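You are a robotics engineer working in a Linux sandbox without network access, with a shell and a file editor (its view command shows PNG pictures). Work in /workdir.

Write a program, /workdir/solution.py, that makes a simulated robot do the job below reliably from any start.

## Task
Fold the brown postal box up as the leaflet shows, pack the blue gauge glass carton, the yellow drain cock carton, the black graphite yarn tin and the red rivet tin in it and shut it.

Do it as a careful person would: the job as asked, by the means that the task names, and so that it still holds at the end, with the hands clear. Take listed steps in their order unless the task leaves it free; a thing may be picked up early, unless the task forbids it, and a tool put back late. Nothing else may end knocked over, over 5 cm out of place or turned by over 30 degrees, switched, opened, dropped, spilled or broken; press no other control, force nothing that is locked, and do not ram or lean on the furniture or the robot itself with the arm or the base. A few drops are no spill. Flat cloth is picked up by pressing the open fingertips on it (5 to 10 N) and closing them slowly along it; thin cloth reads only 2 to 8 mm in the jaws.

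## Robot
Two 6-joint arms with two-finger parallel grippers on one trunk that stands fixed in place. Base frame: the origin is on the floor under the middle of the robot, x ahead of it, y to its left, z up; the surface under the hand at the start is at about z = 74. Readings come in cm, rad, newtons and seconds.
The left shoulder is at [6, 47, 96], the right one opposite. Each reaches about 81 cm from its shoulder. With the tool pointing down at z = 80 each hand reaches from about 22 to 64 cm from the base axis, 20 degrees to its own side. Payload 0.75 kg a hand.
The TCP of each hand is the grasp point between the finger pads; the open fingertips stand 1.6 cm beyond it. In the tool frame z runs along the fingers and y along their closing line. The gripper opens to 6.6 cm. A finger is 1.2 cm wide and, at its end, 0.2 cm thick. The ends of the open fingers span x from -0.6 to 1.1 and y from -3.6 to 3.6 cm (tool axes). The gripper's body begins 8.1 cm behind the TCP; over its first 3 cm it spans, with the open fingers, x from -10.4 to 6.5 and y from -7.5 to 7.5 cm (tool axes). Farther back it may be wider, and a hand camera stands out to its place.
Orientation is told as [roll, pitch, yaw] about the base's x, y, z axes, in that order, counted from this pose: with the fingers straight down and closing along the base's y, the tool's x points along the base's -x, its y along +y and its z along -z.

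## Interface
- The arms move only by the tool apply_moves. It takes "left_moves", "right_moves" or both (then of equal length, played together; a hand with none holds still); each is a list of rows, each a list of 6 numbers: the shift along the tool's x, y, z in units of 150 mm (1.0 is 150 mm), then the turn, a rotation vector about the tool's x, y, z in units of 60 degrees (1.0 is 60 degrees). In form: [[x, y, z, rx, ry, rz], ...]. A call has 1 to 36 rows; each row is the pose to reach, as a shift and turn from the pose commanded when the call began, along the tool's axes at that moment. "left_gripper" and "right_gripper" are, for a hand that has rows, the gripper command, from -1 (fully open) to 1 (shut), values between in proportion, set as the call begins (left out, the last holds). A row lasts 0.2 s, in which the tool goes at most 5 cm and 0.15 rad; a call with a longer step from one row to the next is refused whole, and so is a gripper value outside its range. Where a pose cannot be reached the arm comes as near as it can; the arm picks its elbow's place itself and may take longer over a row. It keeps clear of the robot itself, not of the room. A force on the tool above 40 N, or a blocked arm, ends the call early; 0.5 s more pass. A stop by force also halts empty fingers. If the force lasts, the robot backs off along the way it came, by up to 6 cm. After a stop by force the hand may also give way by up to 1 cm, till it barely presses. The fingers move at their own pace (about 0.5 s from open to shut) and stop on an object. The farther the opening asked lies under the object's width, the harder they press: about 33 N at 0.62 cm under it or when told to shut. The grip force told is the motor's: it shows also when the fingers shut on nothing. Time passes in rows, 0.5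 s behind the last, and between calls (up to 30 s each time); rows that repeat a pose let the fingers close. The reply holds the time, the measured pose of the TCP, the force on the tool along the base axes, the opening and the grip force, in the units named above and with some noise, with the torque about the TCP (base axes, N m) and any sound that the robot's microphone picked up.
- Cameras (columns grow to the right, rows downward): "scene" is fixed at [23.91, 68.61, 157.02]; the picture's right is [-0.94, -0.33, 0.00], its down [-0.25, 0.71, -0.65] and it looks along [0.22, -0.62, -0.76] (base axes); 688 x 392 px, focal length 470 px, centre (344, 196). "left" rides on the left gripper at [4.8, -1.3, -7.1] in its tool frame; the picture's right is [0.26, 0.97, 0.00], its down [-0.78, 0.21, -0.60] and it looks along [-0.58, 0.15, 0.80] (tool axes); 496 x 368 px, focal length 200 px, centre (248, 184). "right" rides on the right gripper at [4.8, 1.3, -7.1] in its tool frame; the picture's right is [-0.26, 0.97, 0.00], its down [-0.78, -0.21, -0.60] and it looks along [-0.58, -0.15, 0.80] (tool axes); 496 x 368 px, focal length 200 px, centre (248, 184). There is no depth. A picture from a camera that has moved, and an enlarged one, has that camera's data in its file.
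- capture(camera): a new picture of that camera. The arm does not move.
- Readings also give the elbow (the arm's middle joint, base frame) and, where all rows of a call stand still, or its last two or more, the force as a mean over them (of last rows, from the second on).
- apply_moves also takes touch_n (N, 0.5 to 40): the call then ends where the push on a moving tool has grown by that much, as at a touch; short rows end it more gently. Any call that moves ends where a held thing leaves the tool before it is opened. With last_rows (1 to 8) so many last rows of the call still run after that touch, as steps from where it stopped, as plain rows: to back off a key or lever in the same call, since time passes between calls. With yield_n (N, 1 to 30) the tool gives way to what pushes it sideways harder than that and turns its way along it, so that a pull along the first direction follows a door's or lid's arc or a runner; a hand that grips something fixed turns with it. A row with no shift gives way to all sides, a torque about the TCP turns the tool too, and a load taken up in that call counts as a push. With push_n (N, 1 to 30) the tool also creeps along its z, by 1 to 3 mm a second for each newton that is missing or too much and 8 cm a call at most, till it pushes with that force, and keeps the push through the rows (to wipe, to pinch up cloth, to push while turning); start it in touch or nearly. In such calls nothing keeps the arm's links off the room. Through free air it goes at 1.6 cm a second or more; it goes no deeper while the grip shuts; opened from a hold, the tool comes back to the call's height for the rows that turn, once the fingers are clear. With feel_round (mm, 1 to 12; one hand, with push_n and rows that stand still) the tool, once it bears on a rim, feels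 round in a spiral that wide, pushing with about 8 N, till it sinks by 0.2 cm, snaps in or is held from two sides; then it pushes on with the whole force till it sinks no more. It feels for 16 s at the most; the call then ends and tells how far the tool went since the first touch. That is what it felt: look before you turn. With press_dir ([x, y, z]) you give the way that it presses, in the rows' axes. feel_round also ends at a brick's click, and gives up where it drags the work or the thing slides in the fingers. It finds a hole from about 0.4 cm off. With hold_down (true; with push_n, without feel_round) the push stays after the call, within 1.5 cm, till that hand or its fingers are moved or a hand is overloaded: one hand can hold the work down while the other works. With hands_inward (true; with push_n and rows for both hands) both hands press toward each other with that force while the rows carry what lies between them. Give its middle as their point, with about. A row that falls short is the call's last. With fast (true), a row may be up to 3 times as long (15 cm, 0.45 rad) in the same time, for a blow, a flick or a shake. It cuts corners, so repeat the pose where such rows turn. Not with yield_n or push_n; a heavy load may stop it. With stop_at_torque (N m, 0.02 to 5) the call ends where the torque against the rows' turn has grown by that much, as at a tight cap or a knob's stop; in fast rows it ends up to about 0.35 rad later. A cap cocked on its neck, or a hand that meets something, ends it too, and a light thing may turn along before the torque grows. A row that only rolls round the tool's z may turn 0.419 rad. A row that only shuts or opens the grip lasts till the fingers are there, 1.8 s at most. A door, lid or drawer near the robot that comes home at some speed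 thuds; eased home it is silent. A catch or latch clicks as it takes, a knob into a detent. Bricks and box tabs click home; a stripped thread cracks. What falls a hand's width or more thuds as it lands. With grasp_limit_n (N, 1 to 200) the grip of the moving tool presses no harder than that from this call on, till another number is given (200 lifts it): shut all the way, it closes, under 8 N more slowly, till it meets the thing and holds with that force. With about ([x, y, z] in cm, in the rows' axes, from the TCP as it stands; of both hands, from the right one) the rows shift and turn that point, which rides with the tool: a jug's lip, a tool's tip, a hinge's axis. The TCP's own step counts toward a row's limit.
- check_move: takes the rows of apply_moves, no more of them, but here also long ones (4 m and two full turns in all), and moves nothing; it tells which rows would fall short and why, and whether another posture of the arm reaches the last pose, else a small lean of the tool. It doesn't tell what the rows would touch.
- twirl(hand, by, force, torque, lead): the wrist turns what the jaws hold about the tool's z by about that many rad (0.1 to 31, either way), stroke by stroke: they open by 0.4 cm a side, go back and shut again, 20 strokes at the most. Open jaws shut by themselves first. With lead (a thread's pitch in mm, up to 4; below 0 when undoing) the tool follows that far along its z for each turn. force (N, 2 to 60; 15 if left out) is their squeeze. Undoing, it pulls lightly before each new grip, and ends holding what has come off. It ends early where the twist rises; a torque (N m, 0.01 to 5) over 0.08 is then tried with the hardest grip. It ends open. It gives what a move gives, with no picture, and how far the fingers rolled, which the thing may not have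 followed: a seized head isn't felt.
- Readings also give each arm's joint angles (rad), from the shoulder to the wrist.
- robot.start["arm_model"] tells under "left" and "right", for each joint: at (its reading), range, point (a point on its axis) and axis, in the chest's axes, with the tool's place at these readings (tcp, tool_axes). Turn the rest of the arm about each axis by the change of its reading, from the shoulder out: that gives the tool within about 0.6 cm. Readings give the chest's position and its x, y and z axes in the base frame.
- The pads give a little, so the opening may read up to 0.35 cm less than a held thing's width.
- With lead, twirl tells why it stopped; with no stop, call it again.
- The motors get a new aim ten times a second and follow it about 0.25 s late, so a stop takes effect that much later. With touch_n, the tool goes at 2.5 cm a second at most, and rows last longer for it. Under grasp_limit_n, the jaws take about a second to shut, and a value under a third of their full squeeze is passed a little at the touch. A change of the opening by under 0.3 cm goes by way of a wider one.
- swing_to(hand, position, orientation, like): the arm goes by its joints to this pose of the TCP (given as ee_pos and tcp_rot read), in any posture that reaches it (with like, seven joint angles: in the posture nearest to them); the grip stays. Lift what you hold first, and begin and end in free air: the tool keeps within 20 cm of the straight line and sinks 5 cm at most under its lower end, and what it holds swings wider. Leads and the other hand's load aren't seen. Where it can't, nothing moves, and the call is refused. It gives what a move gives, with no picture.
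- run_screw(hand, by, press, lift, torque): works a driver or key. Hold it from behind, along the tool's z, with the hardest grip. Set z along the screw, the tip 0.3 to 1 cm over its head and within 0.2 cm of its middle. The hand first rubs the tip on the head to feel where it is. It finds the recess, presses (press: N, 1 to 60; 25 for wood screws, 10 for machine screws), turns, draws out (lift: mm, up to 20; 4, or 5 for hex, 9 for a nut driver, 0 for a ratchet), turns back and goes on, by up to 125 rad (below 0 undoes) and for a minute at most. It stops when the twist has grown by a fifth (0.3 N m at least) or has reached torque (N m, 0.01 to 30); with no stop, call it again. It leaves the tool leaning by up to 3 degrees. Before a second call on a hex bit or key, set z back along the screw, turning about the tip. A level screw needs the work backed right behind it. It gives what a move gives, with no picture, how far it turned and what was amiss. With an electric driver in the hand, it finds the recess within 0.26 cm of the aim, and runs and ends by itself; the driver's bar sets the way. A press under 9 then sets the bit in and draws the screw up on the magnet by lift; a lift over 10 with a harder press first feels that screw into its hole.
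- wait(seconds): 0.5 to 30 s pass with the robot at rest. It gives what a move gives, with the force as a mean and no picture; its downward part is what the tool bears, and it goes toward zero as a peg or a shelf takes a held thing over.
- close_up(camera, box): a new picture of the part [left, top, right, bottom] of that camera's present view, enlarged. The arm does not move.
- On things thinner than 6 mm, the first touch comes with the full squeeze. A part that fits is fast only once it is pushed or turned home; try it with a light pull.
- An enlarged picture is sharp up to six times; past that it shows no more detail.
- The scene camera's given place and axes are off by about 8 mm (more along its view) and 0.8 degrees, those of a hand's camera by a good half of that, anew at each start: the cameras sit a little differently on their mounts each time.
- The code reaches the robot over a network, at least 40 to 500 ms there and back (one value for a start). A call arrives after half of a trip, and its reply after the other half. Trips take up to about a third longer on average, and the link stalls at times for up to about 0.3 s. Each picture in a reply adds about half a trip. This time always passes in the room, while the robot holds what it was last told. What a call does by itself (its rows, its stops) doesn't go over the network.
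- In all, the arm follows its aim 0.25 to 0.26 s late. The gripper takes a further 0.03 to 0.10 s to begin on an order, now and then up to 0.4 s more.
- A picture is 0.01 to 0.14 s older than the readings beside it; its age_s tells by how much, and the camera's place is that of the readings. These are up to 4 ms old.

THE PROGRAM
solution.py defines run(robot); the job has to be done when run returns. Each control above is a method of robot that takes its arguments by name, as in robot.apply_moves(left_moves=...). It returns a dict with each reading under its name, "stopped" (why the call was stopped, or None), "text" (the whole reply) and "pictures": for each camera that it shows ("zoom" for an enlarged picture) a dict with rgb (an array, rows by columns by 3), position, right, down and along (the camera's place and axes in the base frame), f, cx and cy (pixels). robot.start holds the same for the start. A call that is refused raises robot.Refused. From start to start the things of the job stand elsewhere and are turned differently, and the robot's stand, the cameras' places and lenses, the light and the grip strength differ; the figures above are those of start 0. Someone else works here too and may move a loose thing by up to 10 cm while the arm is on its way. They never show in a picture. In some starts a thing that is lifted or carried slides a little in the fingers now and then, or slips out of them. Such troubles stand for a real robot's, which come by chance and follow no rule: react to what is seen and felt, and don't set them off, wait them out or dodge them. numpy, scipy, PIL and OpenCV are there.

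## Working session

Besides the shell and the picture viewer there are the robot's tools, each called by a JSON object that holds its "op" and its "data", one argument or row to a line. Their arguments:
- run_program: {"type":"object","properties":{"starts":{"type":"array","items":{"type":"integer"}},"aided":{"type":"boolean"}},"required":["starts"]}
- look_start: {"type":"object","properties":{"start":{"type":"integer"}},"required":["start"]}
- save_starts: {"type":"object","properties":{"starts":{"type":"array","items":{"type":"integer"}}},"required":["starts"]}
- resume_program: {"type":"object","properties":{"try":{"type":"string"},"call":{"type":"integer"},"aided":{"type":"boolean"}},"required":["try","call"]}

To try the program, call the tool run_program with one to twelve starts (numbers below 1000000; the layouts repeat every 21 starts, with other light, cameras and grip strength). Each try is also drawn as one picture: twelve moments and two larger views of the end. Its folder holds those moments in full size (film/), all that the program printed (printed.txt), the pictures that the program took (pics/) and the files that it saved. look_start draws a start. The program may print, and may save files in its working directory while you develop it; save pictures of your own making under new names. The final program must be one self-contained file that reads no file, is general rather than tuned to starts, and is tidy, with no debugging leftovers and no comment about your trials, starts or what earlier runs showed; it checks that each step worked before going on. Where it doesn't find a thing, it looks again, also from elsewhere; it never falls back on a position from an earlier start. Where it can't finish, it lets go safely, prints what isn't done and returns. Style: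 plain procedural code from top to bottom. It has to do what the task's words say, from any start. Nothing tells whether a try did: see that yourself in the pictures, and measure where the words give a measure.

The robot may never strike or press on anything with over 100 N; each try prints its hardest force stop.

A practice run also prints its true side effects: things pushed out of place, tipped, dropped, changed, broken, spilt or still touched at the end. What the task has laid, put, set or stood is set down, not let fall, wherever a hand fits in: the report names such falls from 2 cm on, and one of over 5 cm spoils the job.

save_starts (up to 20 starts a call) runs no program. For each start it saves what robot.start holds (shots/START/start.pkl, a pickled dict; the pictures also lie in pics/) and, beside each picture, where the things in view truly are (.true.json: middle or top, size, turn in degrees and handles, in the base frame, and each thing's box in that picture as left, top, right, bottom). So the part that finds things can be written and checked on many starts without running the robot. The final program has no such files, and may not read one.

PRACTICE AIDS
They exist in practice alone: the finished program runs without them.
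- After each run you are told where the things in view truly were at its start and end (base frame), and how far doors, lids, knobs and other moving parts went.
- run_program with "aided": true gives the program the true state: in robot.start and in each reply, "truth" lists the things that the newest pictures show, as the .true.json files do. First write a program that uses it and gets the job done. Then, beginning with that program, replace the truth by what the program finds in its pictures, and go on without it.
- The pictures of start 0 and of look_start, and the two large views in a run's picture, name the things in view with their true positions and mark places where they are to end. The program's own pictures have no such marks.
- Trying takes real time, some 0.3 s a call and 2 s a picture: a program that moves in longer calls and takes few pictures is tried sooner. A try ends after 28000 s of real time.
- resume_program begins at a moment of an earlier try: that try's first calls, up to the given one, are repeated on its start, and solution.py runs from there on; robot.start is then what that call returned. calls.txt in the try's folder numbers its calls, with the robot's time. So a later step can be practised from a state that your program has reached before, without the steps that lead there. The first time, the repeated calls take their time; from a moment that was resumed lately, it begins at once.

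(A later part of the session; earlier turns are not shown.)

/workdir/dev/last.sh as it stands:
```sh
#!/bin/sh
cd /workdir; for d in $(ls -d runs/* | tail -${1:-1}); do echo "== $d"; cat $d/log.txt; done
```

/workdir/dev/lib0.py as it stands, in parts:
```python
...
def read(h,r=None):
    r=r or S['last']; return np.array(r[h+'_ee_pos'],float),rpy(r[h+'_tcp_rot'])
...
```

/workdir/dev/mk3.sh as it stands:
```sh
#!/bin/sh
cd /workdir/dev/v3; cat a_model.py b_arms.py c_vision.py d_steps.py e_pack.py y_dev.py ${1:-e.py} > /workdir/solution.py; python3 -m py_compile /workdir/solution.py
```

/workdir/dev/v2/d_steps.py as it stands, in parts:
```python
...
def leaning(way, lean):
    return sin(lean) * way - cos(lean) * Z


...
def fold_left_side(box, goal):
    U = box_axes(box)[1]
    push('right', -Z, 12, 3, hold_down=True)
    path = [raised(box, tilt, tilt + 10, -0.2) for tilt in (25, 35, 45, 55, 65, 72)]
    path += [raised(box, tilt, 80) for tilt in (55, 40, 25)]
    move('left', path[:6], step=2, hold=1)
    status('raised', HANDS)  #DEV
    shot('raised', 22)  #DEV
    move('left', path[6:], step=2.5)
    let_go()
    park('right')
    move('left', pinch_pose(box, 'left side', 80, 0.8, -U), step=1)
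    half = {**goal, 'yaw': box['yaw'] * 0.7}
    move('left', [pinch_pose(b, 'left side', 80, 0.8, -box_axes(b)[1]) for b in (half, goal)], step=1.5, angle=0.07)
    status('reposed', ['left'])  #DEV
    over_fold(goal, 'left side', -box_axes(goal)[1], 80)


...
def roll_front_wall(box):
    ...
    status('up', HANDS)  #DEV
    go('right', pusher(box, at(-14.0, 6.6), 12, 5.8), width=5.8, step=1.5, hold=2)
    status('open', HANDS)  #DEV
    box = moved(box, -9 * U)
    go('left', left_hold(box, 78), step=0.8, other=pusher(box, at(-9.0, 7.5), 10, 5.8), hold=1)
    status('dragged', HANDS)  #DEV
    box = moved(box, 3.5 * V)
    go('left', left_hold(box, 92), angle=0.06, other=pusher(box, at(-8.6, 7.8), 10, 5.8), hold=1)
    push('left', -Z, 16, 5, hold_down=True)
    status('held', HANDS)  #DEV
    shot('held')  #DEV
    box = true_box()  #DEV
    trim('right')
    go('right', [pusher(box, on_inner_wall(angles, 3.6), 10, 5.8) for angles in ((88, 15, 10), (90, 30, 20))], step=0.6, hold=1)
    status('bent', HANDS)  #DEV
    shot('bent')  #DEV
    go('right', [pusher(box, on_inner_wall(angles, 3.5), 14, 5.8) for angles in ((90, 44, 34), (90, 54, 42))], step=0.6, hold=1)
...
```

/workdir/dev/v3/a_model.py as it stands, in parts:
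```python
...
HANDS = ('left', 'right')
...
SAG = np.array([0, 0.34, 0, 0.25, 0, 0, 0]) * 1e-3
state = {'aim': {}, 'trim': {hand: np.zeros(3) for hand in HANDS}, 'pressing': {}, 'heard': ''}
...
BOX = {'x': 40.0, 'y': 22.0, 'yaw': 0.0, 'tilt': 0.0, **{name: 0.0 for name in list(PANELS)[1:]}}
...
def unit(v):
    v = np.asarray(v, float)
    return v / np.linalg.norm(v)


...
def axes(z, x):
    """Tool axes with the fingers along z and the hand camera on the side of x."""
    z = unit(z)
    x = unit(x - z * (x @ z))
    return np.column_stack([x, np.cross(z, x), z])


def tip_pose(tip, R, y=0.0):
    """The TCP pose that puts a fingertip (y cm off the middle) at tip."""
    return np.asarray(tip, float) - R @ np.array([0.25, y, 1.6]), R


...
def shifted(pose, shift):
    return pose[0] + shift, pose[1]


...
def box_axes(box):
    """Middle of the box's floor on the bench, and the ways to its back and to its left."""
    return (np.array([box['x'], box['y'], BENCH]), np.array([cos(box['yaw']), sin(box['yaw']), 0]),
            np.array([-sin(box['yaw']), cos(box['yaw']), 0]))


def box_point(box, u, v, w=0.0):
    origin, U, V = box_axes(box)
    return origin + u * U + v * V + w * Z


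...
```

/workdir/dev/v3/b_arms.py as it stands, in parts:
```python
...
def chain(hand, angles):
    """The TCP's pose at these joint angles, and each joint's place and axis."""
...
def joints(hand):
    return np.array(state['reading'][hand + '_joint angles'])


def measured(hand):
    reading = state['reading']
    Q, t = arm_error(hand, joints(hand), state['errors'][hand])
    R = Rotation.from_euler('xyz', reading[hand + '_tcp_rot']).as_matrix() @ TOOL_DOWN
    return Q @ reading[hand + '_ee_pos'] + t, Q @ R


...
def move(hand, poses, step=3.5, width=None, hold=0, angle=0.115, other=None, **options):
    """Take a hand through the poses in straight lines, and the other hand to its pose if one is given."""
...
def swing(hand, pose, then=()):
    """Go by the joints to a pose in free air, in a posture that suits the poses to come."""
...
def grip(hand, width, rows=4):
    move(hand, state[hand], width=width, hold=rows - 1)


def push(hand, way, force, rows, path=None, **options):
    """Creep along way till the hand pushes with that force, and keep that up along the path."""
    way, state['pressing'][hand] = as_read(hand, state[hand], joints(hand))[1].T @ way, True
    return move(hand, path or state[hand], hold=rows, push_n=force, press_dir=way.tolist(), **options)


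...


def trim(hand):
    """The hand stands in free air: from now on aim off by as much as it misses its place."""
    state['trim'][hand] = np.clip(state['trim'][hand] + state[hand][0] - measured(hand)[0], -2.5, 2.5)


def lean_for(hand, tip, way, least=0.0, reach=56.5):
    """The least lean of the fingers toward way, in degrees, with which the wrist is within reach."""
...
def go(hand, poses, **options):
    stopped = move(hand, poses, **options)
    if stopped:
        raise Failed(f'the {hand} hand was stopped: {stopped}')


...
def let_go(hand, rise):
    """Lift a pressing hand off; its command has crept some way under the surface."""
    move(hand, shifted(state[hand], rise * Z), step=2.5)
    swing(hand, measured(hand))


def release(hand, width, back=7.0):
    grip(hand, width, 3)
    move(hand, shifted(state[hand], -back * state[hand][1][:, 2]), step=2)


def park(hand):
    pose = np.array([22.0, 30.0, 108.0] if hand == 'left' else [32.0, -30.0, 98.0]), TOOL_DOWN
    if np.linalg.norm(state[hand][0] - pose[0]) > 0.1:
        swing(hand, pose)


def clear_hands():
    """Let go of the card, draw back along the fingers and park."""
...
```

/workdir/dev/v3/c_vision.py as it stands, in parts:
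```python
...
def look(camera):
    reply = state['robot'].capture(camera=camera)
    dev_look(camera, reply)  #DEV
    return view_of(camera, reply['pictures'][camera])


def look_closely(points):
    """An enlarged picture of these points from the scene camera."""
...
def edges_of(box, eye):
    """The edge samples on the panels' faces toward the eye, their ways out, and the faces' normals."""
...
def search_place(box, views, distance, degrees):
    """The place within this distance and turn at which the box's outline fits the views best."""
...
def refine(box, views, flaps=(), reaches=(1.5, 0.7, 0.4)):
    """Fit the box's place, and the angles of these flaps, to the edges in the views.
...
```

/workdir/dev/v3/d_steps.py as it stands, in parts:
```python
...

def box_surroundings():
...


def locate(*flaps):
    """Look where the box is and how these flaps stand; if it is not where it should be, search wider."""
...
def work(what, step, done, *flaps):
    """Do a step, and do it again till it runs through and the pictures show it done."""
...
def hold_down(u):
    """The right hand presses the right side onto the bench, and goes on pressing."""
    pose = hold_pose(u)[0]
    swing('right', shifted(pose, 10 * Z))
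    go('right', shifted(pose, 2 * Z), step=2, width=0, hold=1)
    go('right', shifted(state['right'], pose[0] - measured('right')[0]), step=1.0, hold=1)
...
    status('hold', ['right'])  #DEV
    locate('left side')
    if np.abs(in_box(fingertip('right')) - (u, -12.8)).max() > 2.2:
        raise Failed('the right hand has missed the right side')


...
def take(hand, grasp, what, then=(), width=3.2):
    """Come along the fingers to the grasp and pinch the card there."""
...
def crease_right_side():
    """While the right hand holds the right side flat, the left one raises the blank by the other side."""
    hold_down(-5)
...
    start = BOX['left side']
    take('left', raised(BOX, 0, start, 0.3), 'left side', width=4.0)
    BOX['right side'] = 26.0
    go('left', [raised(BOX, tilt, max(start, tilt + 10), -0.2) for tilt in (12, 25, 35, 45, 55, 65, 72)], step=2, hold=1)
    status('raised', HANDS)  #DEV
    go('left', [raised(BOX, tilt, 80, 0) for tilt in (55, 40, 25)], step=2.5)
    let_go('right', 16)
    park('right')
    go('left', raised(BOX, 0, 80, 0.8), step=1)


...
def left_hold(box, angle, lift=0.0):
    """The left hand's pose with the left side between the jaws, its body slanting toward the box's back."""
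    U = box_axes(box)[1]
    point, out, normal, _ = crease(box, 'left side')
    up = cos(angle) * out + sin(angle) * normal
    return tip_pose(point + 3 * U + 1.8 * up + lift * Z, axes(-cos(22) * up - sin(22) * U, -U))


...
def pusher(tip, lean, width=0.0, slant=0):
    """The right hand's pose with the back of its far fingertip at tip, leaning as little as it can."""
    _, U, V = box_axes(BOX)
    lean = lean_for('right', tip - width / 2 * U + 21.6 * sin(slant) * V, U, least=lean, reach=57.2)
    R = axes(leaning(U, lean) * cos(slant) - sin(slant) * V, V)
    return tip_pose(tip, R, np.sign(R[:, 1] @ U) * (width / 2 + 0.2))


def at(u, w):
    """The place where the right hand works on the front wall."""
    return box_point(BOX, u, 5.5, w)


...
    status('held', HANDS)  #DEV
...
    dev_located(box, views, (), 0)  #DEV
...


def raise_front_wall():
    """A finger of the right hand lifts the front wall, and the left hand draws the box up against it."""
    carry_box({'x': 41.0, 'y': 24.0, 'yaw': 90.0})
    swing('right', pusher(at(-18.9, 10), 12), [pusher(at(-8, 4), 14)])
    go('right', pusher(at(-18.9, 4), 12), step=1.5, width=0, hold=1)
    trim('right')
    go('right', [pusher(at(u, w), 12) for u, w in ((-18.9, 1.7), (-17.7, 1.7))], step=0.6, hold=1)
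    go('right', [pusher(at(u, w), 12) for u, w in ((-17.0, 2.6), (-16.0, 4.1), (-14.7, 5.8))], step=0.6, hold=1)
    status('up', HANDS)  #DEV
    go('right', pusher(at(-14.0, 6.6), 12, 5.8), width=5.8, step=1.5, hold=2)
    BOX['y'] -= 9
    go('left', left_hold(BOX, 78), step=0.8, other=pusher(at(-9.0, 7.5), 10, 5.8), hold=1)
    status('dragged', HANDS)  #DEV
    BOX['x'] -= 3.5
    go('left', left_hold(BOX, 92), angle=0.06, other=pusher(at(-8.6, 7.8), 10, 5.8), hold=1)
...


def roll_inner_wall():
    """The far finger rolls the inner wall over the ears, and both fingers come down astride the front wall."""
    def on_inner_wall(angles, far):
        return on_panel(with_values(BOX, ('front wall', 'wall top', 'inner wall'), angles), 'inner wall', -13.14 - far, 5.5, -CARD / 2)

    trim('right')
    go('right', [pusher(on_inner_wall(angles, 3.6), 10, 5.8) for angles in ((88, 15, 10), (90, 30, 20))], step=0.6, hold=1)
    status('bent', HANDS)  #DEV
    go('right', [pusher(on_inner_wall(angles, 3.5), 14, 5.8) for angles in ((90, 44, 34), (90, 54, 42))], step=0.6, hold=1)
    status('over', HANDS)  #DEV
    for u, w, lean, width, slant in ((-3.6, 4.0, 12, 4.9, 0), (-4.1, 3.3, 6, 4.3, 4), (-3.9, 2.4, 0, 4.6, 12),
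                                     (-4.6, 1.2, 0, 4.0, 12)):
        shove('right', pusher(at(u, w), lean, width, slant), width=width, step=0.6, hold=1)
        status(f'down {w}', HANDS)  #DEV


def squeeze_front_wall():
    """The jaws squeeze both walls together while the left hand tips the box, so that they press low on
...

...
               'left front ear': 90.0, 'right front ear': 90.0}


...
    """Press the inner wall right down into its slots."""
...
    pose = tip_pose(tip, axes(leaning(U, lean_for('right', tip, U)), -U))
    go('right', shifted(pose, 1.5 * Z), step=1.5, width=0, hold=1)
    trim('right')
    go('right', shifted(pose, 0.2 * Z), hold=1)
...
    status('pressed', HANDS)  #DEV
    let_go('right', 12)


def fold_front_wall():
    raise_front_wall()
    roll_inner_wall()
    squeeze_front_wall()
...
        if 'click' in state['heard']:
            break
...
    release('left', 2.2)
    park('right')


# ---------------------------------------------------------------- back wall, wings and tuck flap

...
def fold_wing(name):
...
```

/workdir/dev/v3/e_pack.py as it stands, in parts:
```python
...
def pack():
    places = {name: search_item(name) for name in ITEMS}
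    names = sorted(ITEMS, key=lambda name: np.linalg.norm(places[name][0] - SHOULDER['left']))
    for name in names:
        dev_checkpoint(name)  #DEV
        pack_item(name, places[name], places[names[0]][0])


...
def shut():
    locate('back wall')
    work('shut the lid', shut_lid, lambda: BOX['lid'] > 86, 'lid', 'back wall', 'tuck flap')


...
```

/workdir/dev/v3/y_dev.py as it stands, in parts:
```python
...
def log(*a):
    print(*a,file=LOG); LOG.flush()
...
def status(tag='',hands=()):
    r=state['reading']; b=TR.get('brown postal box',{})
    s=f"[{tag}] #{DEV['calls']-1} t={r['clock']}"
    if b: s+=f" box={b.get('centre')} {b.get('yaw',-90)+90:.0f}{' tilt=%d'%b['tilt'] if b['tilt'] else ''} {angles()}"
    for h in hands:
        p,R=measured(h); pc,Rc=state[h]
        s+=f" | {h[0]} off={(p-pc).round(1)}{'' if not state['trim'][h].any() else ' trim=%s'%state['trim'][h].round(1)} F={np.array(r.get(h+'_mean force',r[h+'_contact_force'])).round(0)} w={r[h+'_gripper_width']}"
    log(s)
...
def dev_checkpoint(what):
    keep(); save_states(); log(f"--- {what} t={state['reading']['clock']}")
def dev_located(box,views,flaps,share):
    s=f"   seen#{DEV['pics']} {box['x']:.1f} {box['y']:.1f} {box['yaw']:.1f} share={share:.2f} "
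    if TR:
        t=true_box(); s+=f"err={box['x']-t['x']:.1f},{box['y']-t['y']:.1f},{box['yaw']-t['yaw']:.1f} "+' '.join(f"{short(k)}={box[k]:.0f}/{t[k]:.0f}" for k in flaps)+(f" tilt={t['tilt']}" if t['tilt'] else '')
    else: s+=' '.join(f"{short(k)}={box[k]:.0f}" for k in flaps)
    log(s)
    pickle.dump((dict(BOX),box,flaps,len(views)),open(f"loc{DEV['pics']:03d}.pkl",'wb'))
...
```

```bash
cd /workdir; python3 - <<'E'
p='dev/v3/b_arms.py'; s=open(p).read()
s=s.replace('''def trim(hand):''','''def bear_down(hand, force, rows, **options):
    """Press straight down. The command creeps the way that the arm gives, or the hand would slide outward."""
    p, _, points, ways = chain(hand, joints(hand))
    motions = np.cross(ways, p - points)
    return push(hand, -unit((SAG * motions[:, 2]) @ motions), force, rows, **options)


def trim(hand):''')
open(p,'w').write(s)
p='dev/v3/d_steps.py'; s=open(p).read()
s=s.replace("pose[0] - measured('right')[0] + 0.8 * unit(pose[1][:, 0] * [1, 1, 0]))","pose[0] - measured('right')[0])")
s=s.replace("push('right', -Z, 20, 7, hold_down=True)","bear_down('right', 20, 7, hold_down=True)")
s=s.replace("push('right', -Z, 12, 3, hold_down=True)","bear_down('right', 12, 3, hold_down=True)")
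old=s[s.index("    push('left', -Z, 16, 5, hold_down=True)"):s.index("def roll_inner_wall")]
s=s.replace(old,'''    hold_box({'left side': 91.0, 'front wall': 78.0, 'wall top': 8.0, 'inner wall': 7.0})


''')
s=s.replace('''def raise_front_wall():''','''def hold_box(angles):
    """The left hand presses the box onto the bench. Look where that, with its flaps at these angles, stands."""
    bear_down('left', 16, 5, hold_down=True)
    status('held', HANDS)  #DEV
    views = [look('left'), look_closely(box_surroundings())]
    box = refine(search_place({**BOX, **angles}, views, 3, 7.5), views)[0]
    dev_located(box, views, (), 0)  #DEV
    BOX.update({key: box[key] for key in ('x', 'y', 'yaw')})


def raise_front_wall():''')
s=s.replace("box_surroundings().reshape(-1, 3)","box_surroundings()")
s=s.replace("return edges_of(BOX, Z)[0] + 5 * np.array([X, -X, Y, -Y])[:, None]","return np.vstack([edges_of(BOX, Z)[0] + 5 * way for way in (X, -X, Y, -Y)])")
old=s[s.index("def press_wall_top"):s.index("# ---------------------------------------------------------------- back wall, wings")]
s=s.replace(old,'''WALL_FOLDED = {'front wall': 90.0, 'wall top': 80.0, 'inner wall': 100.0, 'left side': 89.0, 'right side': 89.0,
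               'left front ear': 90.0, 'right front ear': 90.0}


def press_wall_top(force):
    """Press the inner wall right down into its slots."""
    hold_box(WALL_FOLDED)
    U, tip = box_axes(BOX)[1], at(-7.15, 5.2)
    pose = tip_pose(tip, axes(leaning(U, lean_for('right', tip, U)), -U))
    go('right', shifted(pose, 1.5 * Z), step=1.5, width=0, hold=1)
    trim('right')
    go('right', shifted(pose, 0.2 * Z), hold=1)
    status('above', HANDS)  #DEV
    bear_down('right', force, 10)
    status('pressed', HANDS)  #DEV
    let_go('right', 12)


def fold_front_wall():
    raise_front_wall()
    roll_inner_wall()
    squeeze_front_wall()
    for force in (20, 26, 30):
        press_wall_top(force)
        if 'click' in state['heard']:
            break
    BOX.update(WALL_FOLDED)
    release('left', 2.2)
    park('right')


''')
open(p,'w').write(s)
E
cat > dev/v3/e.py <<'E'
RESUME='/workdir/runs/082_start3'
def body(robot):
    move('right', state['right'], width=2.5, hold=3, grasp_limit_n=200)
    let_go('right', 10)
    move('left', left_hold(BOX, 90), hold=1)
    for force in (20, 26, 30):
        press_wall_top(force)
        log(state['heard'])
    BOX.update(WALL_FOLDED)
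    release('left', 2.2)
    park('right')
    locate('front wall')
    dev_checkpoint('x')
    work('raise the back wall', raise_back_wall, lambda: BOX['back wall'] > 26, 'back wall')
    for name in ('left lid wing', 'right lid wing'):
        work(f'fold the {name}', lambda: fold_wing(name), lambda: BOX[name] > 65, 'back wall', name, 'tuck flap')
    work('fold the tuck flap', fold_tuck_flap, lambda: BOX['tuck flap'] > 45, 'back wall', 'tuck flap')
    try:
        pack(); shut()
    except Failed as t: log('GAVE UP',t)
    clear_hands()
E
sh dev/mk3.sh
```

```text
(no output)
```

{"op": "resume_program", "data": {
  "try": "runs/082_start3",
  "call": 216,
  "aided": true
}}

```text
start 3: the program crashed; ended at 804 s after 150 calls; force stops 0; side effects: none; picture: runs/084_start3/film.png
truly, at the start (base frame, cm): brown postal box middle [35.9, 21.8, 74.1], turned -99.0 degrees; blue gauge glass carton middle [41.6, -2.4, 76.0], turned -89.0 degrees; brown postal box inside top [36.1, 21.7, 74.3], turned -99.0 degrees; yellow drain cock carton middle [29.9, -2.2, 76.0], turned -89.0 degrees; black graphite yarn tin middle [41.7, -11.6, 75.9], turned -89.0 degrees; red rivet tin middle [30.0, -11.4, 75.9], turned -89.0 degrees; order board middle [35.5, -6.3, 74.5], turned -89.0 degrees; brown postal box back wall middle [45.9, 20.2, 74.1], turned to -0.0 degrees (shut 90.0, open 0.0); brown postal box left side middle [37.8, 34.2, 74.1], turned to 0.0 degrees (shut 90.0, open 0.0); brown postal box left back ear middle [47.7, 32.6, 74.1], turned to 0.0 degrees (shut 90.0, open 0.0); brown postal box front wall middle [25.9, 23.3, 74.1], turned to -0.0 degrees (shut 90.0, open 0.0); brown postal box right side middle [34.0, 9.3, 74.1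], turned to 0.0 degrees (shut 90.0, open 0.0); brown postal box right back ear middle [43.9, 7.8, 74.1], turned to 0.0 degrees (shut 90.0, open 0.0); brown postal box wall top middle [23.2, 23.7, 74.1], turned to -0.0 degrees (shut 90.0, open 0.0); brown postal box lid middle [55.3, 18.8, 74.1], turned to -0.0 degrees (shut 90.0, open 0.0); brown postal box left front ear middle [27.7, 35.7, 74.1], turned to -0.0 degrees (shut 90.0, open 0.0)
truly, at the end (base frame, cm): brown postal box middle [39.1, 15.0, 74.1], turned 0.0 degrees; blue gauge glass carton middle [41.6, -2.4, 76.0], turned -89.0 degrees; brown postal box inside top [39.1, 15.2, 74.3], turned 0.0 degrees; yellow drain cock carton middle [29.9, -2.2, 76.0], turned -89.0 degrees; black graphite yarn tin middle [41.7, -11.6, 75.9], turned -89.0 degrees; red rivet tin middle [30.0, -11.4, 75.9], turned -89.0 degrees; brown postal box lid flap middle [39.1, 34.0, 89.1], turned to 0.6 degrees (shut 90.0, open 0.0); brown postal box left lid wing middle [27.6, 30.5, 81.0], turned to 0.1 degrees (shut 90.0, open 0.0); brown postal box lid middle [39.1, 30.3, 80.7], turned to 66.1 degrees (shut 90.0, open 0.0); brown postal box left back ear middle [31.5, 22.9, 76.6], turned to 77.6 degrees (shut 90.0, open 0.0); order board middle [35.5, -6.3, 74.5], turned -89.0 degrees; brown postal box left side middle [28.9, 15.0, 76.6], turned to 88.6 degrees (shut 90.0, open 0.0); brown postal box back wall middle [39.1, 25.1, 74.2], turned to 0.2 degrees (shut 90.0, open 0.0); brown postal box right lid wing middle [50.6, 30.4, 81.0], turned to 0.9 degrees (shut 90.0, open 0.0); brown postal box left front ear middle [31.8, 7.7, 76.6], turned to 89.6 degrees (shut 90.0, open 0.0); brown postal box wall top middle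 [39.1, 7.7, 79.0], turned to 74.5 degrees (shut 90.0, open 0.0)
truly, parts that move: brown postal box back wall turns from 90 (shut) to 0 (open) degrees: -0 at the start, -2 to 7.9 on the way, 0.2 at the end; brown postal box left side turns from 90 (shut) to 0 (open) degrees: 0 at the start, 0 to 91.2 on the way, 88.6 at the end; brown postal box left back ear turns from 90 (shut) to 0 (open) degrees: 0 at the start, 0 to 92.3 on the way, 77.6 at the end; brown postal box front wall turns from 90 (shut) to 0 (open) degrees: -0 at the start, -0 to 90.7 on the way, 89.6 at the end; brown postal box right side turns from 90 (shut) to 0 (open) degrees: 0 at the start, 0 to 88.8 on the way, 88.6 at the end; brown postal box right back ear turns from 90 (shut) to 0 (open) degrees: 0 at the start, 0 to 91.1 on the way, 90.6 at the end; brown postal box wall top turns from 90 (shut) to 0 (open) degrees: -0 at the start, -0 to 79.4 on the way, 74.5 at the end; brown postal box lid turns from 90 (shut) to 0 (open) degrees: -0 at the start, -0.4 to 128 on the way, 66.1 at the end
Trying again to raise the back wall: the box was not found
Trying again to raise the back wall: the box was not found
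Trying again to raise the back wall: the box was not found
Trying again to raise the back wall: the box was not found
Traceback (most recent call last):
  File "solution.py", line 846, in work
    locate(*flaps)
    ~~~~~~^^^^^^^^
  File "solution.py", line 837, in locate
    raise Failed('the box was not found')
<run_path>.Failed: the box was not found

During handling of the above exception, another exception occurred:

Traceback (most recent call last):
  File "solution.py", line 1596, in run
    body(robot)
    ~~~~^^^^^^^
  File "solution.py", line 1613, in body
    work('raise the back wall', raise_back_wall, lambda: BOX['back wall'] > 26, 'back wall')
    ~~~~^^^^^^^^^^^^^^^^^^^^^^^^^^^^^^^^^^^^^^^^^^^^^^^^^^^^^^^^^^^^^^^^^^^^^^^^^^^^^^^^^^^^
  File "solution.py", line 854, in work
    locate(*flaps)
    ~~~~~~^^^^^^^^
  File "solution.py", line 837, in locate
    raise Failed('the box was not found')
<run_path>.Failed: the box was not found
```

```bash
cd /workdir; sh dev/last.sh | sed 's/lfe=.*lbe=9[0-9]//' | cut -c1-190 | head -90
```

```text
== runs/084_start3
resumed 502.5 502.5
  !! short right [-0.51 -0.98 -3.5 ] 0deg goal [32.56  7.37 86.61] #218
[held] #221 t=512.5 box=[38.6, 14.2, 74.1] 89 ls=89  rbe=91 fw=90 wt=71 iw=107 | l off=[ 0.3 -0.7 -0.2] F=[-2.  5. 22.] w=0.18 | r off=[-0.  0.  0.] F=[2. 5. 0.] w=2.45
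   seen#44 38.2 14.2 88.9 share=0.00 err=-0.4,-0.0,-0.0 
[above] #225 t=519.7 box=[38.7, 14.2, 74.1] 89 ls=89 rs=88  fw=90 wt=71 iw=107 | l off=[ 0.3 -0.7 -0.2] F=[-6.  8. 27.] w=0.18 | r off=[-0.  -0.  -0.2] trim=[0.  0.1 0.1] F=[-10. -19.   2.] 
[pressed] #226 t=523.0 box=[38.7, 14.2, 74.1] 89 ls=89 rs=89  fw=91 wt=76 iw=102 | l off=[ 0.3 -0.7 -0.2] F=[-5.  7. 27.] w=0.18 | r off=[ 0.   0.  -0.3] trim=[0.  0.1 0.1] F=[ 3.  5. 18.] w
  !! short right [-0.46 -1.01 -3.26] 1deg goal [32.53  7.05 93.02] #227

[held] #229 t=528.5 box=[38.7, 14.2, 74.2] 89 ls=88  rbe=91 fw=90 wt=77 iw=102 | l off=[ 0.3 -0.7 -0.2] F=[-5.  7. 28.] w=0.18 | r off=[0.  0.  0.1] F=[1. 2. 0.] w=0.0
   seen#46 38.3 14.2 89.3 share=0.00 err=-0.4,-0.0,0.3 
[above] #233 t=534.1 box=[38.7, 14.2, 74.2] 89 ls=88  fw=90 wt=77 iw=102 | l off=[ 0.3 -0.7 -0.2] F=[-6.  7. 28.] w=0.18 | r off=[-0.  -0.  -0.1] trim=[0.1 0.  0.1] F=[-1. -1.  3.] w=0.0
[pressed] #234 t=537.3 box=[38.7, 14.2, 74.1] 89 ls=89  fw=91 wt=77 iw=102 | l off=[ 0.3 -0.7 -0.2] F=[-5.  7. 28.] w=0.18 | r off=[ 0.   0.  -0.3] trim=[0.1 0.  0.1] F=[ 3.  5. 22.] w=0.0
  !! short right [-0.57 -1.32 -3.87] 1deg goal [32.66  7.01 93.02] #235

[held] #237 t=543.1 box=[38.8, 14.2, 74.2] 89 ls=88  rbe=91 fw=90 wt=77 iw=102 | l off=[ 0.3 -0.7 -0.3] F=[-6.  7. 28.] w=0.18 | r off=[-0.  -0.   0.1] F=[-1. -1. -1.] w=0.0
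   seen#48 38.3 14.2 89.6 share=0.00 err=-0.5,-0.0,0.4 
[above] #241 t=548.5 box=[38.8, 14.2, 74.2] 89 ls=88  fw=90 wt=77 iw=102 | l off=[ 0.3 -0.7 -0.3] F=[-7.  7. 27.] w=0.18 | r off=[-0.   0.   0.1] trim=[ 0.2 -0.   0.3] F=[3. 4. 4.] w=0.0
[pressed] #242 t=551.7 box=[38.8, 14.2, 74.1] 89 ls=89  fw=91 wt=77 iw=102 | l off=[ 0.4 -0.7 -0.3] F=[-5.  6. 28.] w=0.18 | r off=[-0.  -0.1 -0.3] trim=[ 0.2 -0.   0.3] F=[ 3.  5. 24.] w=0.
  !! short right [-0.68 -1.63 -4.37] 0deg goal [32.78  6.96 93.02] #243

  !! short left [-0.81  0.65 -2.22] 0deg goal [27.69 21.44 83.83] #246
   seen#50 37.5 15.0 87.3 share=0.64 err=-0.5,-0.0,0.3 fw=90/90
--- x t=565.1
--- raise the back wall t=565.1
  text ['heard: click, click']
[rising] #260 t=588.2 box=[39.7, 14.8, 75.9] 89 tilt=13 ls=89 lfe=90 rfe=90 lbe=76 fw=90 wt=78 iw=102 lid=60 | l off=[ 0.   0.3 -0.1] F=[0. 3. 4.] w=0.03 | r off=[ 0.5 -0.5 -0.1] F=[ -8. -20
[upright] #261 t=591.5 box=[39.6, 14.9, 75.5] 89 tilt=10 ls=89 lfe=90 lbe=76 fw=90 wt=76 iw=104 bw=8 lid=125 | l off=[-0.1  0.1 -0.1] F=[-8.  4.  6.] w=0.03 | r off=[ 0.4 -0.4 -0.2] F=[ -8. 
   seen#52 38.7 15.1 89.5 share=0.12 err=-0.5,-0.2,-0.5 bw=56/3 tilt=11
   seen#53 38.7 15.1 89.3 share=0.16 err=-0.5,-0.2,-0.7 bw=50/3 tilt=11
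FAILED the box was not found
   seen#56 38.7 14.8 90.6 share=0.32 err=-0.5,-0.2,0.6 bw=41/0
--- raise the back wall t=618.8
[rising] #286 t=641.7 box=[39.2, 15.2, 75.7] 90 tilt=11 ls=89 lfe=90 rfe=90 lbe=76 fw=90 wt=76 iw=104 lid=79 | l off=[ 0.1  0.1 -0.1] F=[2. 2. 5.] w=0.03 | r off=[ 0.1 -0.2 -0.1] F=[ -8. -18
[upright] #287 t=645.0 box=[39.2, 15.2, 75.6] 90 tilt=11 ls=89 lfe=90 lbe=76 fw=90 wt=76 iw=104 bw=6 lid=127 | l off=[-0.1  0.1 -0.1] F=[-7.  4.  5.] w=0.03 | r off=[ 0.1 -0.2 -0.1] F=[ -7. 
   seen#58 38.6 15.3 89.8 share=0.05 err=-0.5,-0.1,-0.2 bw=60/3 tilt=11
   seen#59 45.1 16.2 132.8 share=0.09 err=6.0,0.8,42.8 bw=46/3 tilt=11
FAILED the box was not found
   seen#62 38.6 14.8 90.7 share=0.35 err=-0.5,-0.2,0.7 bw=41/0
--- raise the back wall t=672.5
[rising] #312 t=695.3 box=[39.4, 15.2, 75.7] 90 tilt=11 ls=89 lfe=90 rfe=90 lbe=76 fw=90 wt=76 iw=104 lid=80 | l off=[-0.   0.1 -0.1] F=[3. 1. 5.] w=0.03 | r off=[ 0.2 -0.2 -0.1] F=[ -8. -19
[upright] #313 t=698.6 box=[39.3, 15.1, 75.6] 89 tilt=11 ls=89 lfe=90 lbe=76 fw=90 wt=76 iw=104 bw=6 lid=127 | l off=[-0.1  0.1 -0. ] F=[-7.  4.  5.] w=0.03 | r off=[ 0.2 -0.2 -0.1] F=[ -8. 
   seen#64 38.8 15.3 89.6 share=0.07 err=-0.5,-0.0,0.6 bw=64/3 tilt=11
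   seen#65 38.7 15.2 89.5 share=0.11 err=-0.6,-0.3,0.5 bw=56/3 tilt=11
FAILED the box was not found
   seen#68 38.8 14.8 90.3 share=0.31 err=-0.5,-0.2,0.6 bw=41/0
--- raise the back wall t=726.0
[rising] #338 t=748.7 box=[39.2, 15.2, 75.7] 90 tilt=11 ls=89 lfe=90 rfe=90 lbe=76 fw=90 wt=76 iw=105 lid=80 | l off=[ 0.1  0.  -0.1] F=[2. 1. 4.] w=0.03 | r off=[ 0.3 -0.2 -0. ] F=[ -9. -18
[upright] #339 t=751.9 box=[39.2, 15.2, 75.6] 90 tilt=11 ls=89 lfe=90 lbe=78 fw=90 wt=75 iw=105 bw=6 lid=128 | l off=[-0.   0.  -0.1] F=[-7.  4.  5.] w=0.03 | r off=[ 0.2 -0.2 -0.1] F=[ -7. 
   seen#70 38.6 15.4 90.1 share=0.06 err=-0.5,-0.1,0.1 bw=66/3 tilt=11
   seen#71 38.6 14.9 90.0 share=0.07 err=-0.5,-0.5,0.0 bw=56/3 tilt=11
FAILED the box was not found
   seen#74 38.6 14.8 90.2 share=0.29 err=-0.5,-0.2,0.2 bw=41/0
   seen#76 38.6 14.8 90.0 share=0.28 err=-0.5,-0.2,-0.0 bw=41/0
end 803.4 real=352
```

```bash
cd /workdir; python3 - <<'E'
p='dev/v3/b_arms.py'; s=open(p).read()
s=s.replace('''def release(hand, width, back=7.0):
    grip(hand, width, 3)
''','''def release(hand, width, back=7.0):
    if state['pressing'].get(hand):
        swing(hand, measured(hand))
    grip(hand, width, 3)
''')
open(p,'w').write(s)
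p='dev/v3/d_steps.py'; s=open(p).read()
old=s[s.index("def press_wall_top"):s.index("# ---------------------------------------------------------------- back wall, wings")]
s=s.replace(old,'''def press_wall_top(hand, v):
    """Press the inner wall right down into its slots."""
    U, tip = box_axes(BOX)[1], box_point(BOX, -6.85, v, 5.2)
    pose = tip_pose(tip, axes(leaning(U, lean_for(hand, tip, U) if hand == 'right' else -6), -U))
    swing(hand, shifted(pose, 7 * Z))
    go(hand, shifted(pose, 1.5 * Z), step=1.5, width=0, hold=1)
    trim(hand)
    go(hand, shifted(pose, 0.2 * Z), hold=1)
    bear_down(hand, 20, 9)
    status('pressed', [hand])  #DEV
    let_go(hand, 12)


def fold_front_wall():
    raise_front_wall()
    roll_inner_wall()
    squeeze_front_wall()
    hold_box(WALL_FOLDED)
    for _ in range(3):
        press_wall_top('right', 5.5)
        if 'click' in state['heard']:
            break
        take('right', pusher(at(-7.2, 1.4), 0, 0, 12), 'front wall', width=3.0)
        status('pinched', ['right'])  #DEV
        release('right', 3.0)
    BOX.update(WALL_FOLDED)
    release('left', 2.2)
    park('right')


''')
s=s.replace("""    bear_down('left', 16, 5, hold_down=True)
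""","""    bear_down('left', 14, 5, hold_down=True)
""")
open(p,'w').write(s)
E
cat > dev/v3/e.py <<'E'
RESUME='/workdir/runs/082_start3'
def body(robot):
    move('right', state['right'], width=2.5, hold=3, grasp_limit_n=200)
    let_go('right', 10)
    move('left', left_hold(BOX, 90), hold=1)
    hold_box(WALL_FOLDED)
    for _ in range(3):
        press_wall_top('right', 5.5)
        if 'click' in state['heard']:
            break
        take('right', pusher(at(-7.2, 1.4), 0, 0, 12), 'front wall', width=3.0)
        status('pinched', ['right'])  #DEV
        release('right', 3.0)
    BOX.update(WALL_FOLDED)
    release('left', 2.2)
    park('right')
    locate('front wall')
    try:
        work('raise the back wall', raise_back_wall, lambda: BOX['back wall'] > 26, 'back wall')
        for name in ('left lid wing', 'right lid wing'):
            work(f'fold the {name}', lambda: fold_wing(name), lambda: BOX[name] > 65, 'back wall', name, 'tuck flap')
        work('fold the tuck flap', fold_tuck_flap, lambda: BOX['tuck flap'] > 45, 'back wall', 'tuck flap')
        press_wall_top('left',0)
        dev_checkpoint('pack')
        pack(); shut()
    except Failed as t: log('GAVE UP',t)
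    clear_hands()
E
sh dev/mk3.sh
```

```text
(no output)
```

{"op": "resume_program", "data": {
  "try": "runs/082_start3",
  "call": 216,
  "aided": true
}}

```text
start 3: the program ran to its end; ended at 936 s after 199 calls; force stops 0; side effects: none; picture: runs/085_start3/film.png
truly, at the start (base frame, cm): brown postal box middle [35.9, 21.8, 74.1], turned -99.0 degrees; blue gauge glass carton middle [41.6, -2.4, 76.0], turned -89.0 degrees; brown postal box inside top [36.1, 21.7, 74.3], turned -99.0 degrees; yellow drain cock carton middle [29.9, -2.2, 76.0], turned -89.0 degrees; black graphite yarn tin middle [41.7, -11.6, 75.9], turned -89.0 degrees; red rivet tin middle [30.0, -11.4, 75.9], turned -89.0 degrees; order board middle [35.5, -6.3, 74.5], turned -89.0 degrees; brown postal box back wall middle [45.9, 20.2, 74.1], turned to -0.0 degrees (shut 90.0, open 0.0); brown postal box left side middle [37.8, 34.2, 74.1], turned to 0.0 degrees (shut 90.0, open 0.0); brown postal box left back ear middle [47.7, 32.6, 74.1], turned to 0.0 degrees (shut 90.0, open 0.0); brown postal box front wall middle [25.9, 23.3, 74.1], turned to -0.0 degrees (shut 90.0, open 0.0); brown postal box right side middle [34.0, 9.3, 74.1], turned to 0.0 degrees (shut 90.0, open 0.0); brown postal box right back ear middle [43.9, 7.8, 74.1], turned to 0.0 degrees (shut 90.0, open 0.0); brown postal box wall top middle [23.2, 23.7, 74.1], turned to -0.0 degrees (shut 90.0, open 0.0); brown postal box lid middle [55.3, 18.8, 74.1], turned to -0.0 degrees (shut 90.0, open 0.0); brown postal box left front ear middle [27.7, 35.7, 74.1], turned to -0.0 degrees (shut 90.0, open 0.0)
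truly, at the end (base frame, cm): brown postal box middle [39.2, 14.8, 74.1], turned -3.0 degrees; order board middle [35.4, -6.3, 74.5], turned -89.0 degrees; brown postal box left back ear middle [32.0, 22.4, 76.6], turned to 90.5 degrees (shut 90.0, open 0.0); brown postal box left lid wing middle [29.4, 15.4, 77.5], turned to 87.5 degrees (shut 90.0, open 0.0); brown postal box left side middle [29.0, 15.2, 76.6], turned to 88.9 degrees (shut 90.0, open 0.0); brown postal box lid middle [39.2, 15.4, 79.3], turned to 87.9 degrees (shut 90.0, open 0.0); brown postal box back wall middle [39.5, 22.5, 76.6], turned to 89.3 degrees (shut 90.0, open 0.0); brown postal box left front ear middle [31.6, 7.8, 76.6], turned to 89.6 degrees (shut 90.0, open 0.0); brown postal box wall top middle [38.8, 7.4, 79.0], turned to 78.5 degrees (shut 90.0, open 0.0); brown postal box lid flap middle [38.9, 8.2, 77.7], turned to 91.6 degrees (shut 90.0, open 0.0); red club t-shirt middle [49.9, -58.9, 74.2], its own corners (two of the hem, then the upper outer ends) [[26.4, -80.1, 74.2], [21.9, -43.9, 74.3], [59.2, -30.1, 74.3], [65.8, -84.6, 74.3]], the middle of its top edge [72.1, -56.1, 74.2], 100% lying open; brown postal box inner wall middle [38.9, 7.8, 76.7], turned to 100.5 degrees (shut 90.0, open 0.0); brown postal box front wall middle [38.8, 7.1, 76.6], turned to 89.5 degrees (shut 90.0, open 0.0); brown postal box right lid wing middle [48.9, 14.5, 77.5], turned to 87.6 degrees (shut 90.0, open 0.0); brown postal box right side middle [49.4, 14.3, 76.6], turned to 88.9 degrees (shut 90.0, open 0.0)
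truly, parts that move: brown postal box back wall turns from 90 (shut) to 0 (open) degrees: -0 at the start, -1.8 to 90.6 on the way, 89.3 at the end; brown postal box left side turns from 90 (shut) to 0 (open) degrees: 0 at the start, 0 to 90.7 on the way, 88.9 at the end; brown postal box left back ear turns from 90 (shut) to 0 (open) degrees: 0 at the start, 0 to 92.3 on the way, 90.5 at the end; brown postal box front wall turns from 90 (shut) to 0 (open) degrees: -0 at the start, -0 to 90.6 on the way, 89.5 at the end; brown postal box right side turns from 90 (shut) to 0 (open) degrees: 0 at the start, 0 to 88.9 on the way, 88.9 at the end; brown postal box right back ear turns from 90 (shut) to 0 (open) degrees: 0 at the start, 0 to 92.2 on the way, 89.5 at the end; brown postal box wall top turns from 90 (shut) to 0 (open) degrees: -0 at the start, -0 to 80.2 on the way, 78.5 at the end; brown postal box lid turns from 90 (shut) to 0 (open) degrees: -0 at the start, -8.3 to 87.9 on the way, 87.9 at the end
```

```bash
cd /workdir; sh dev/last.sh | sed 's/ls=8[89] //; s/lfe=90 //; s/rfe=90 //' | cut -c1-170 | head -90
```

```text
== runs/085_start3
resumed 502.5 502.5
  !! short right [-0.51 -0.98 -3.5 ] 0deg goal [32.56  7.37 86.61] #218
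[held] #221 t=512.5 box=[38.6, 14.2, 74.1] 89 lbe=92 rbe=91 fw=90 wt=71 iw=107 | l off=[ 0.3 -0.6 -0.2] F=[-1.  4. 20.] w=0.18 | r off=[-0.  0.  0.] F=[2. 5. 0.] w=2.45
   seen#44 38.2 14.2 88.9 share=0.00 err=-0.4,-0.0,0.0 
  text ['heard: click, click']
[pressed] #227 t=523.3 box=[38.7, 14.2, 74.1] 89 rs=89 lbe=92 fw=91 wt=79 iw=100 | r off=[ 0.1  0.  -0.2] trim=[-0.   0.1  0.2] F=[ 4.  7. 18.] w=0.02
  !! short right [-0.33 -0.96 -2.98] 1deg goal [32.54  7.33 93.02] #228
   seen#46 38.3 14.3 89.9 share=0.70 err=-0.5,0.1,-0.1 fw=88/90
--- raise the back wall t=538.4
[rising] #246 t=561.3 box=[39.5, 14.9, 76.0] 89 tilt=14 fw=90 wt=80 iw=100 bw=50 lid=11 | l off=[ 0.2  0.3 -0.1] F=[3. 3. 2.] w=0.01 | r off=[ 0.5 -0.4 -0.1] F=[ -9. -21.
[upright] #247 t=564.5 box=[39.5, 14.8, 75.5] 89 tilt=10 lbe=92 fw=90 wt=80 iw=101 bw=91 lid=9 | l off=[0.2 0.4 0.1] F=[-7.  7.  8.] w=0.01 | r off=[ 0.5 -0.4 -0.1] F=[ -
   seen#48 38.5 15.3 89.3 share=0.41 err=-0.6,-0.0,-0.7 bw=39/39 tilt=12
--- fold the left lid wing t=573.1
[left lid wing] #258 t=600.5 box=[39.2, 15.3, 75.6] 91 tilt=11 fw=90 wt=77 iw=104 lid=-8 llw=149 tf=-34 | l off=[-0.2  0.3 -0.2] F=[-10.   3.   0.] w=0.4 | r off=[ 0.4 -0
   seen#50 38.4 15.5 89.0 share=0.52 err=-0.6,0.1,0.0 bw=36/38 llw=87/87 tf=-20/-16 tilt=10
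--- fold the right lid wing t=613.4
[right lid wing] #271 t=641.4 box=[39.3, 15.3, 75.9] 88 tilt=12 fw=90 wt=75 iw=106 lid=-6 rlw=149 tf=-27 | l off=[ 0.3  0.6 -0. ] F=[7. 1. 2.] w=0.44 | r off=[ 0.1  0.  -
   seen#52 38.5 15.4 89.0 share=0.56 err=-0.6,-0.0,-0.0 bw=34/36 rlw=87/87 tf=0/-2 tilt=11
--- fold the tuck flap t=654.5
[tuck] #282 t=670.8 box=[39.0, 15.4, 75.5] 90 tilt=10 fw=90 wt=74 iw=106 llw=87 rlw=87 tf=119 | l off=[-0.2  0.2 -0.1] F=[-7.  7.  3.] w=0.17 | r off=[ 0.1  0.  -0.1] F=[
   seen#54 38.6 15.2 89.2 share=0.63 err=-0.4,0.0,0.2 bw=32/32 tf=64/63
[pressed] #297 t=700.1 box=[39.2, 15.0, 74.7] 89 tilt=4 rs=89 lbe=92 rbe=91 fw=90 wt=78 iw=101 | l off=[-0.1 -0.4 -0.3] trim=[ 0.2 -0.1  0.1] F=[ 2. -4. 20.] w=0.02
  !! short left [-0.73  0.96 -2.32] 0deg goal [38.46  8.78 92.97] #298
--- pack t=703.5
   item#55 yellow scene 0.69 [29.4 -2.6 75. ] 90 err=[-0.5 -0.4  0. ] -1
   item#56 blue scene 0.70 [41.1 -2.6 75. ] 90 err=[-0.5 -0.2  0. ] -1
   item#57 red scene 0.68 [ 29.6 -11.3  75. ] 90 err=[-0.4  0.1  0.1] -1
   item#58 black scene 0.81 [ 41.3 -11.6  75. ] 90 err=[-0.4  0.   0.1] -1
--- yellow drain cock carton t=705.9
   seen#60 38.5 15.3 89.1 share=0.62 err=-0.5,-0.0,0.1 bw=30/31
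   item#61 yellow left 0.76 [29.4 -2.3 75. ] 90 err=[-0.5 -0.1  0. ] -1
   item#62 yellow left 0.77 [29.4 -2.4 75. ] 90 err=[-0.5 -0.2  0. ] -1
[picked yellow drain cock carton] #316 t=732.2 box=[39.0, 15.3, 74.1] 89 rs=89 lbe=92 fw=90 wt=78 iw=100 bw=31 | l off=[ 0.   0.2 -0.4] trim=[ 0.1 -0.   0. ] F=[ 1. -2.  
[put yellow drain cock carton] #319 t=739.8 box=[39.0, 15.3, 74.1] 89 rs=89 lbe=92 rbe=91 fw=90 wt=78 iw=100 bw=31 | l off=[ 0.1 -0.   0.3] trim=[ 0.1 -0.   0.4] F=[ 1. -
   item#63 yellow left 0.57 [32.4 15.5 74.3] 85 err=[-0.4 -0.1  0. ] -5
--- blue gauge glass carton t=744.7
   seen#65 38.2 15.3 88.9 share=0.64 err=-0.4,-0.1,-0.0 bw=30/31
   item#66 blue left 0.65 [41.1 -2.7 75. ] 90 err=[-0.5 -0.3  0. ] -1
   item#67 blue left 0.76 [41.1 -2.5 75. ] 90 err=[-0.5 -0.1  0. ] -1
[picked blue gauge glass carton] #334 t=767.1 box=[38.6, 15.4, 74.1] 89 rs=89 lbe=92 rbe=91 fw=90 wt=78 iw=100 | l off=[ 0.1  0.1 -0.2] trim=[ 0.2 -0.1  0.2] F=[-9. 11.  
[put blue gauge glass carton] #337 t=774.6 box=[38.6, 15.4, 74.1] 89 rs=89 lbe=92 rbe=91 fw=90 wt=78 iw=100 bw=31 | l off=[-0.   0.1  0.3] trim=[-0.1  0.   0.3] F=[ 2. -1
   item#68 blue left 0.69 [44.5 15.2 74.3] 90 err=[-0.4 -0.2  0. ] 1
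--- red rivet tin t=779.4
   seen#70 38.6 15.3 88.4 share=0.63 err=-0.4,-0.1,0.3 bw=30/31
   item#71 red left 0.82 [ 29.6 -11.4  75. ] 90 err=[-0.4  0.   0.1] -1
   item#72 red left 0.82 [ 29.6 -11.4  75. ] 90 err=[-0.4  0.   0.1] -1
[picked red rivet tin] #352 t=801.7 box=[39.0, 15.4, 74.1] 88 rs=89 lbe=92 fw=90 wt=78 iw=100 bw=31 | l off=[-0.3  0.1 -0.2] trim=[ 0.2 -0.1  0.2] F=[-6. 15.  4.] w=4.0
[put red rivet tin] #355 t=810.4 box=[39.0, 15.4, 74.1] 88 rs=89 lbe=92 rbe=91 fw=90 wt=78 iw=100 bw=31 | l off=[-0.1  0.1  0. ] trim=[ 0.1 -0.2  0.2] F=[-3.  2.  5.] w=4
   item#73 red left 0.81 [38.8 18.5 74.3] 90 err=[-0.4  0.   0.1] 23
--- black graphite yarn tin t=815.3
   item#74 black right 0.79 [ 41.4 -11.6  75. ] 90 err=[-0.3  0.   0.1] -1
   item#75 black right 0.85 [ 41.4 -11.6  75. ] 90 err=[-0.3  0.   0.1] -1
[picked black graphite yarn tin] #367 t=835.2 box=[39.0, 15.4, 74.1] 88 rs=89 fw=90 wt=78 iw=100 llw=87 tf=63 | r off=[ 0. -0. -0.] trim=[0.1 0.  0.1] F=[2. 2. 5.] w=4.68
[put black graphite yarn tin] #370 t=842.5 box=[39.0, 15.4, 74.1] 88 rs=89 lbe=92 fw=90 wt=78 iw=100 llw=87 | r off=[0.1 0.2 0.1] trim=[ 0.1  0.  -0.1] F=[2. 2. 7.] w=4.6
   item#76 black right 0.62 [29.7 -2.2 75. ] 90 err=[-0.2  0.1  0.1] -71
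   seen#78 38.6 15.3 88.5 share=0.64 err=-0.4,-0.1,0.4 bw=30/31
   item#79 black left 0.65 [29.5 -2.4 75. ] 90 err=[-0.4 -0.1  0.1] -71
   item#80 black left 0.73 [29.5 -2.4 75. ] 90 err=[-0.4 -0.1  0.1] -71
[picked black graphite yarn tin] #386 t=871.2 box=[39.0, 15.4, 74.1] 88 rs=89 lbe=92 fw=90 wt=78 iw=100 bw=31 | l off=[-0.1  0.1 -0.1] trim=[ 0.  -0.1  0.1] F=[ 0. -0.  4
[put black graphite yarn tin] #389 t=878.9 box=[39.0, 15.4, 74.1] 88 rs=89 lbe=92 rbe=91 fw=90 wt=78 iw=100 bw=31 | l off=[ 0.2 -0.1  0.3] trim=[ 0.  -0.2  0.4] F=[ 1. -1
   item#81 black left 0.68 [38.9 12.6 74.3] 90 err=[-0.5 -0.1  0.1] -45
   seen#83 38.6 15.3 88.6 share=0.64 err=-0.4,-0.1,0.5 bw=30/31
--- shut the lid t=888.6
[lowered] #402 t=910.3 box=[39.2, 15.2, 74.1] 88 lbe=92 rbe=92 fw=90 wt=78 iw=100 bw=91 lid=66 tf=62 | l off=[0.4 0.6 0.1] F=[-1.  4. -4.] w=4.57 | r off=[ 0.3 -0.  -0.1]
[pushed] #404 t=916.4 box=[39.2, 14.9, 74.1] 88 lbe=92 rbe=91 fw=90 wt=78 iw=100 bw=90 lid=66 tf=111 | l off=[0.3 0.3 0.2] F=[ 1.  3. -4.] w=4.63 | r off=[ 0.2 -0.1  0.1]
[entered] #405 t=918.5 box=[39.2, 14.9, 74.1] 88 lbe=92 rbe=91 fw=90 wt=78 iw=100 bw=91 lid=76 tf=111 | l off=[0.3 0.2 0.4] F=[ 0.  3. -0.] w=4.58 | r off=[ 0.3 -0.2 -0.2
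[home] #407 t=922.1 box=[39.2, 14.8, 74.1] 87 lbe=92 rbe=91 fw=90 wt=78 iw=100 bw=90 lid=87 tf=93 | l off=[ 0.3 -0.1  0.5] F=[-8.  6.  7.] w=4.6 | r off=[ 0.   0.  -0.1] 
   seen#85 38.6 14.8 87.7 share=0.62 err=-0.6,0.0,0.7 lid=90/88 bw=90/89 tf=90/92
end 936.1 real=433
```

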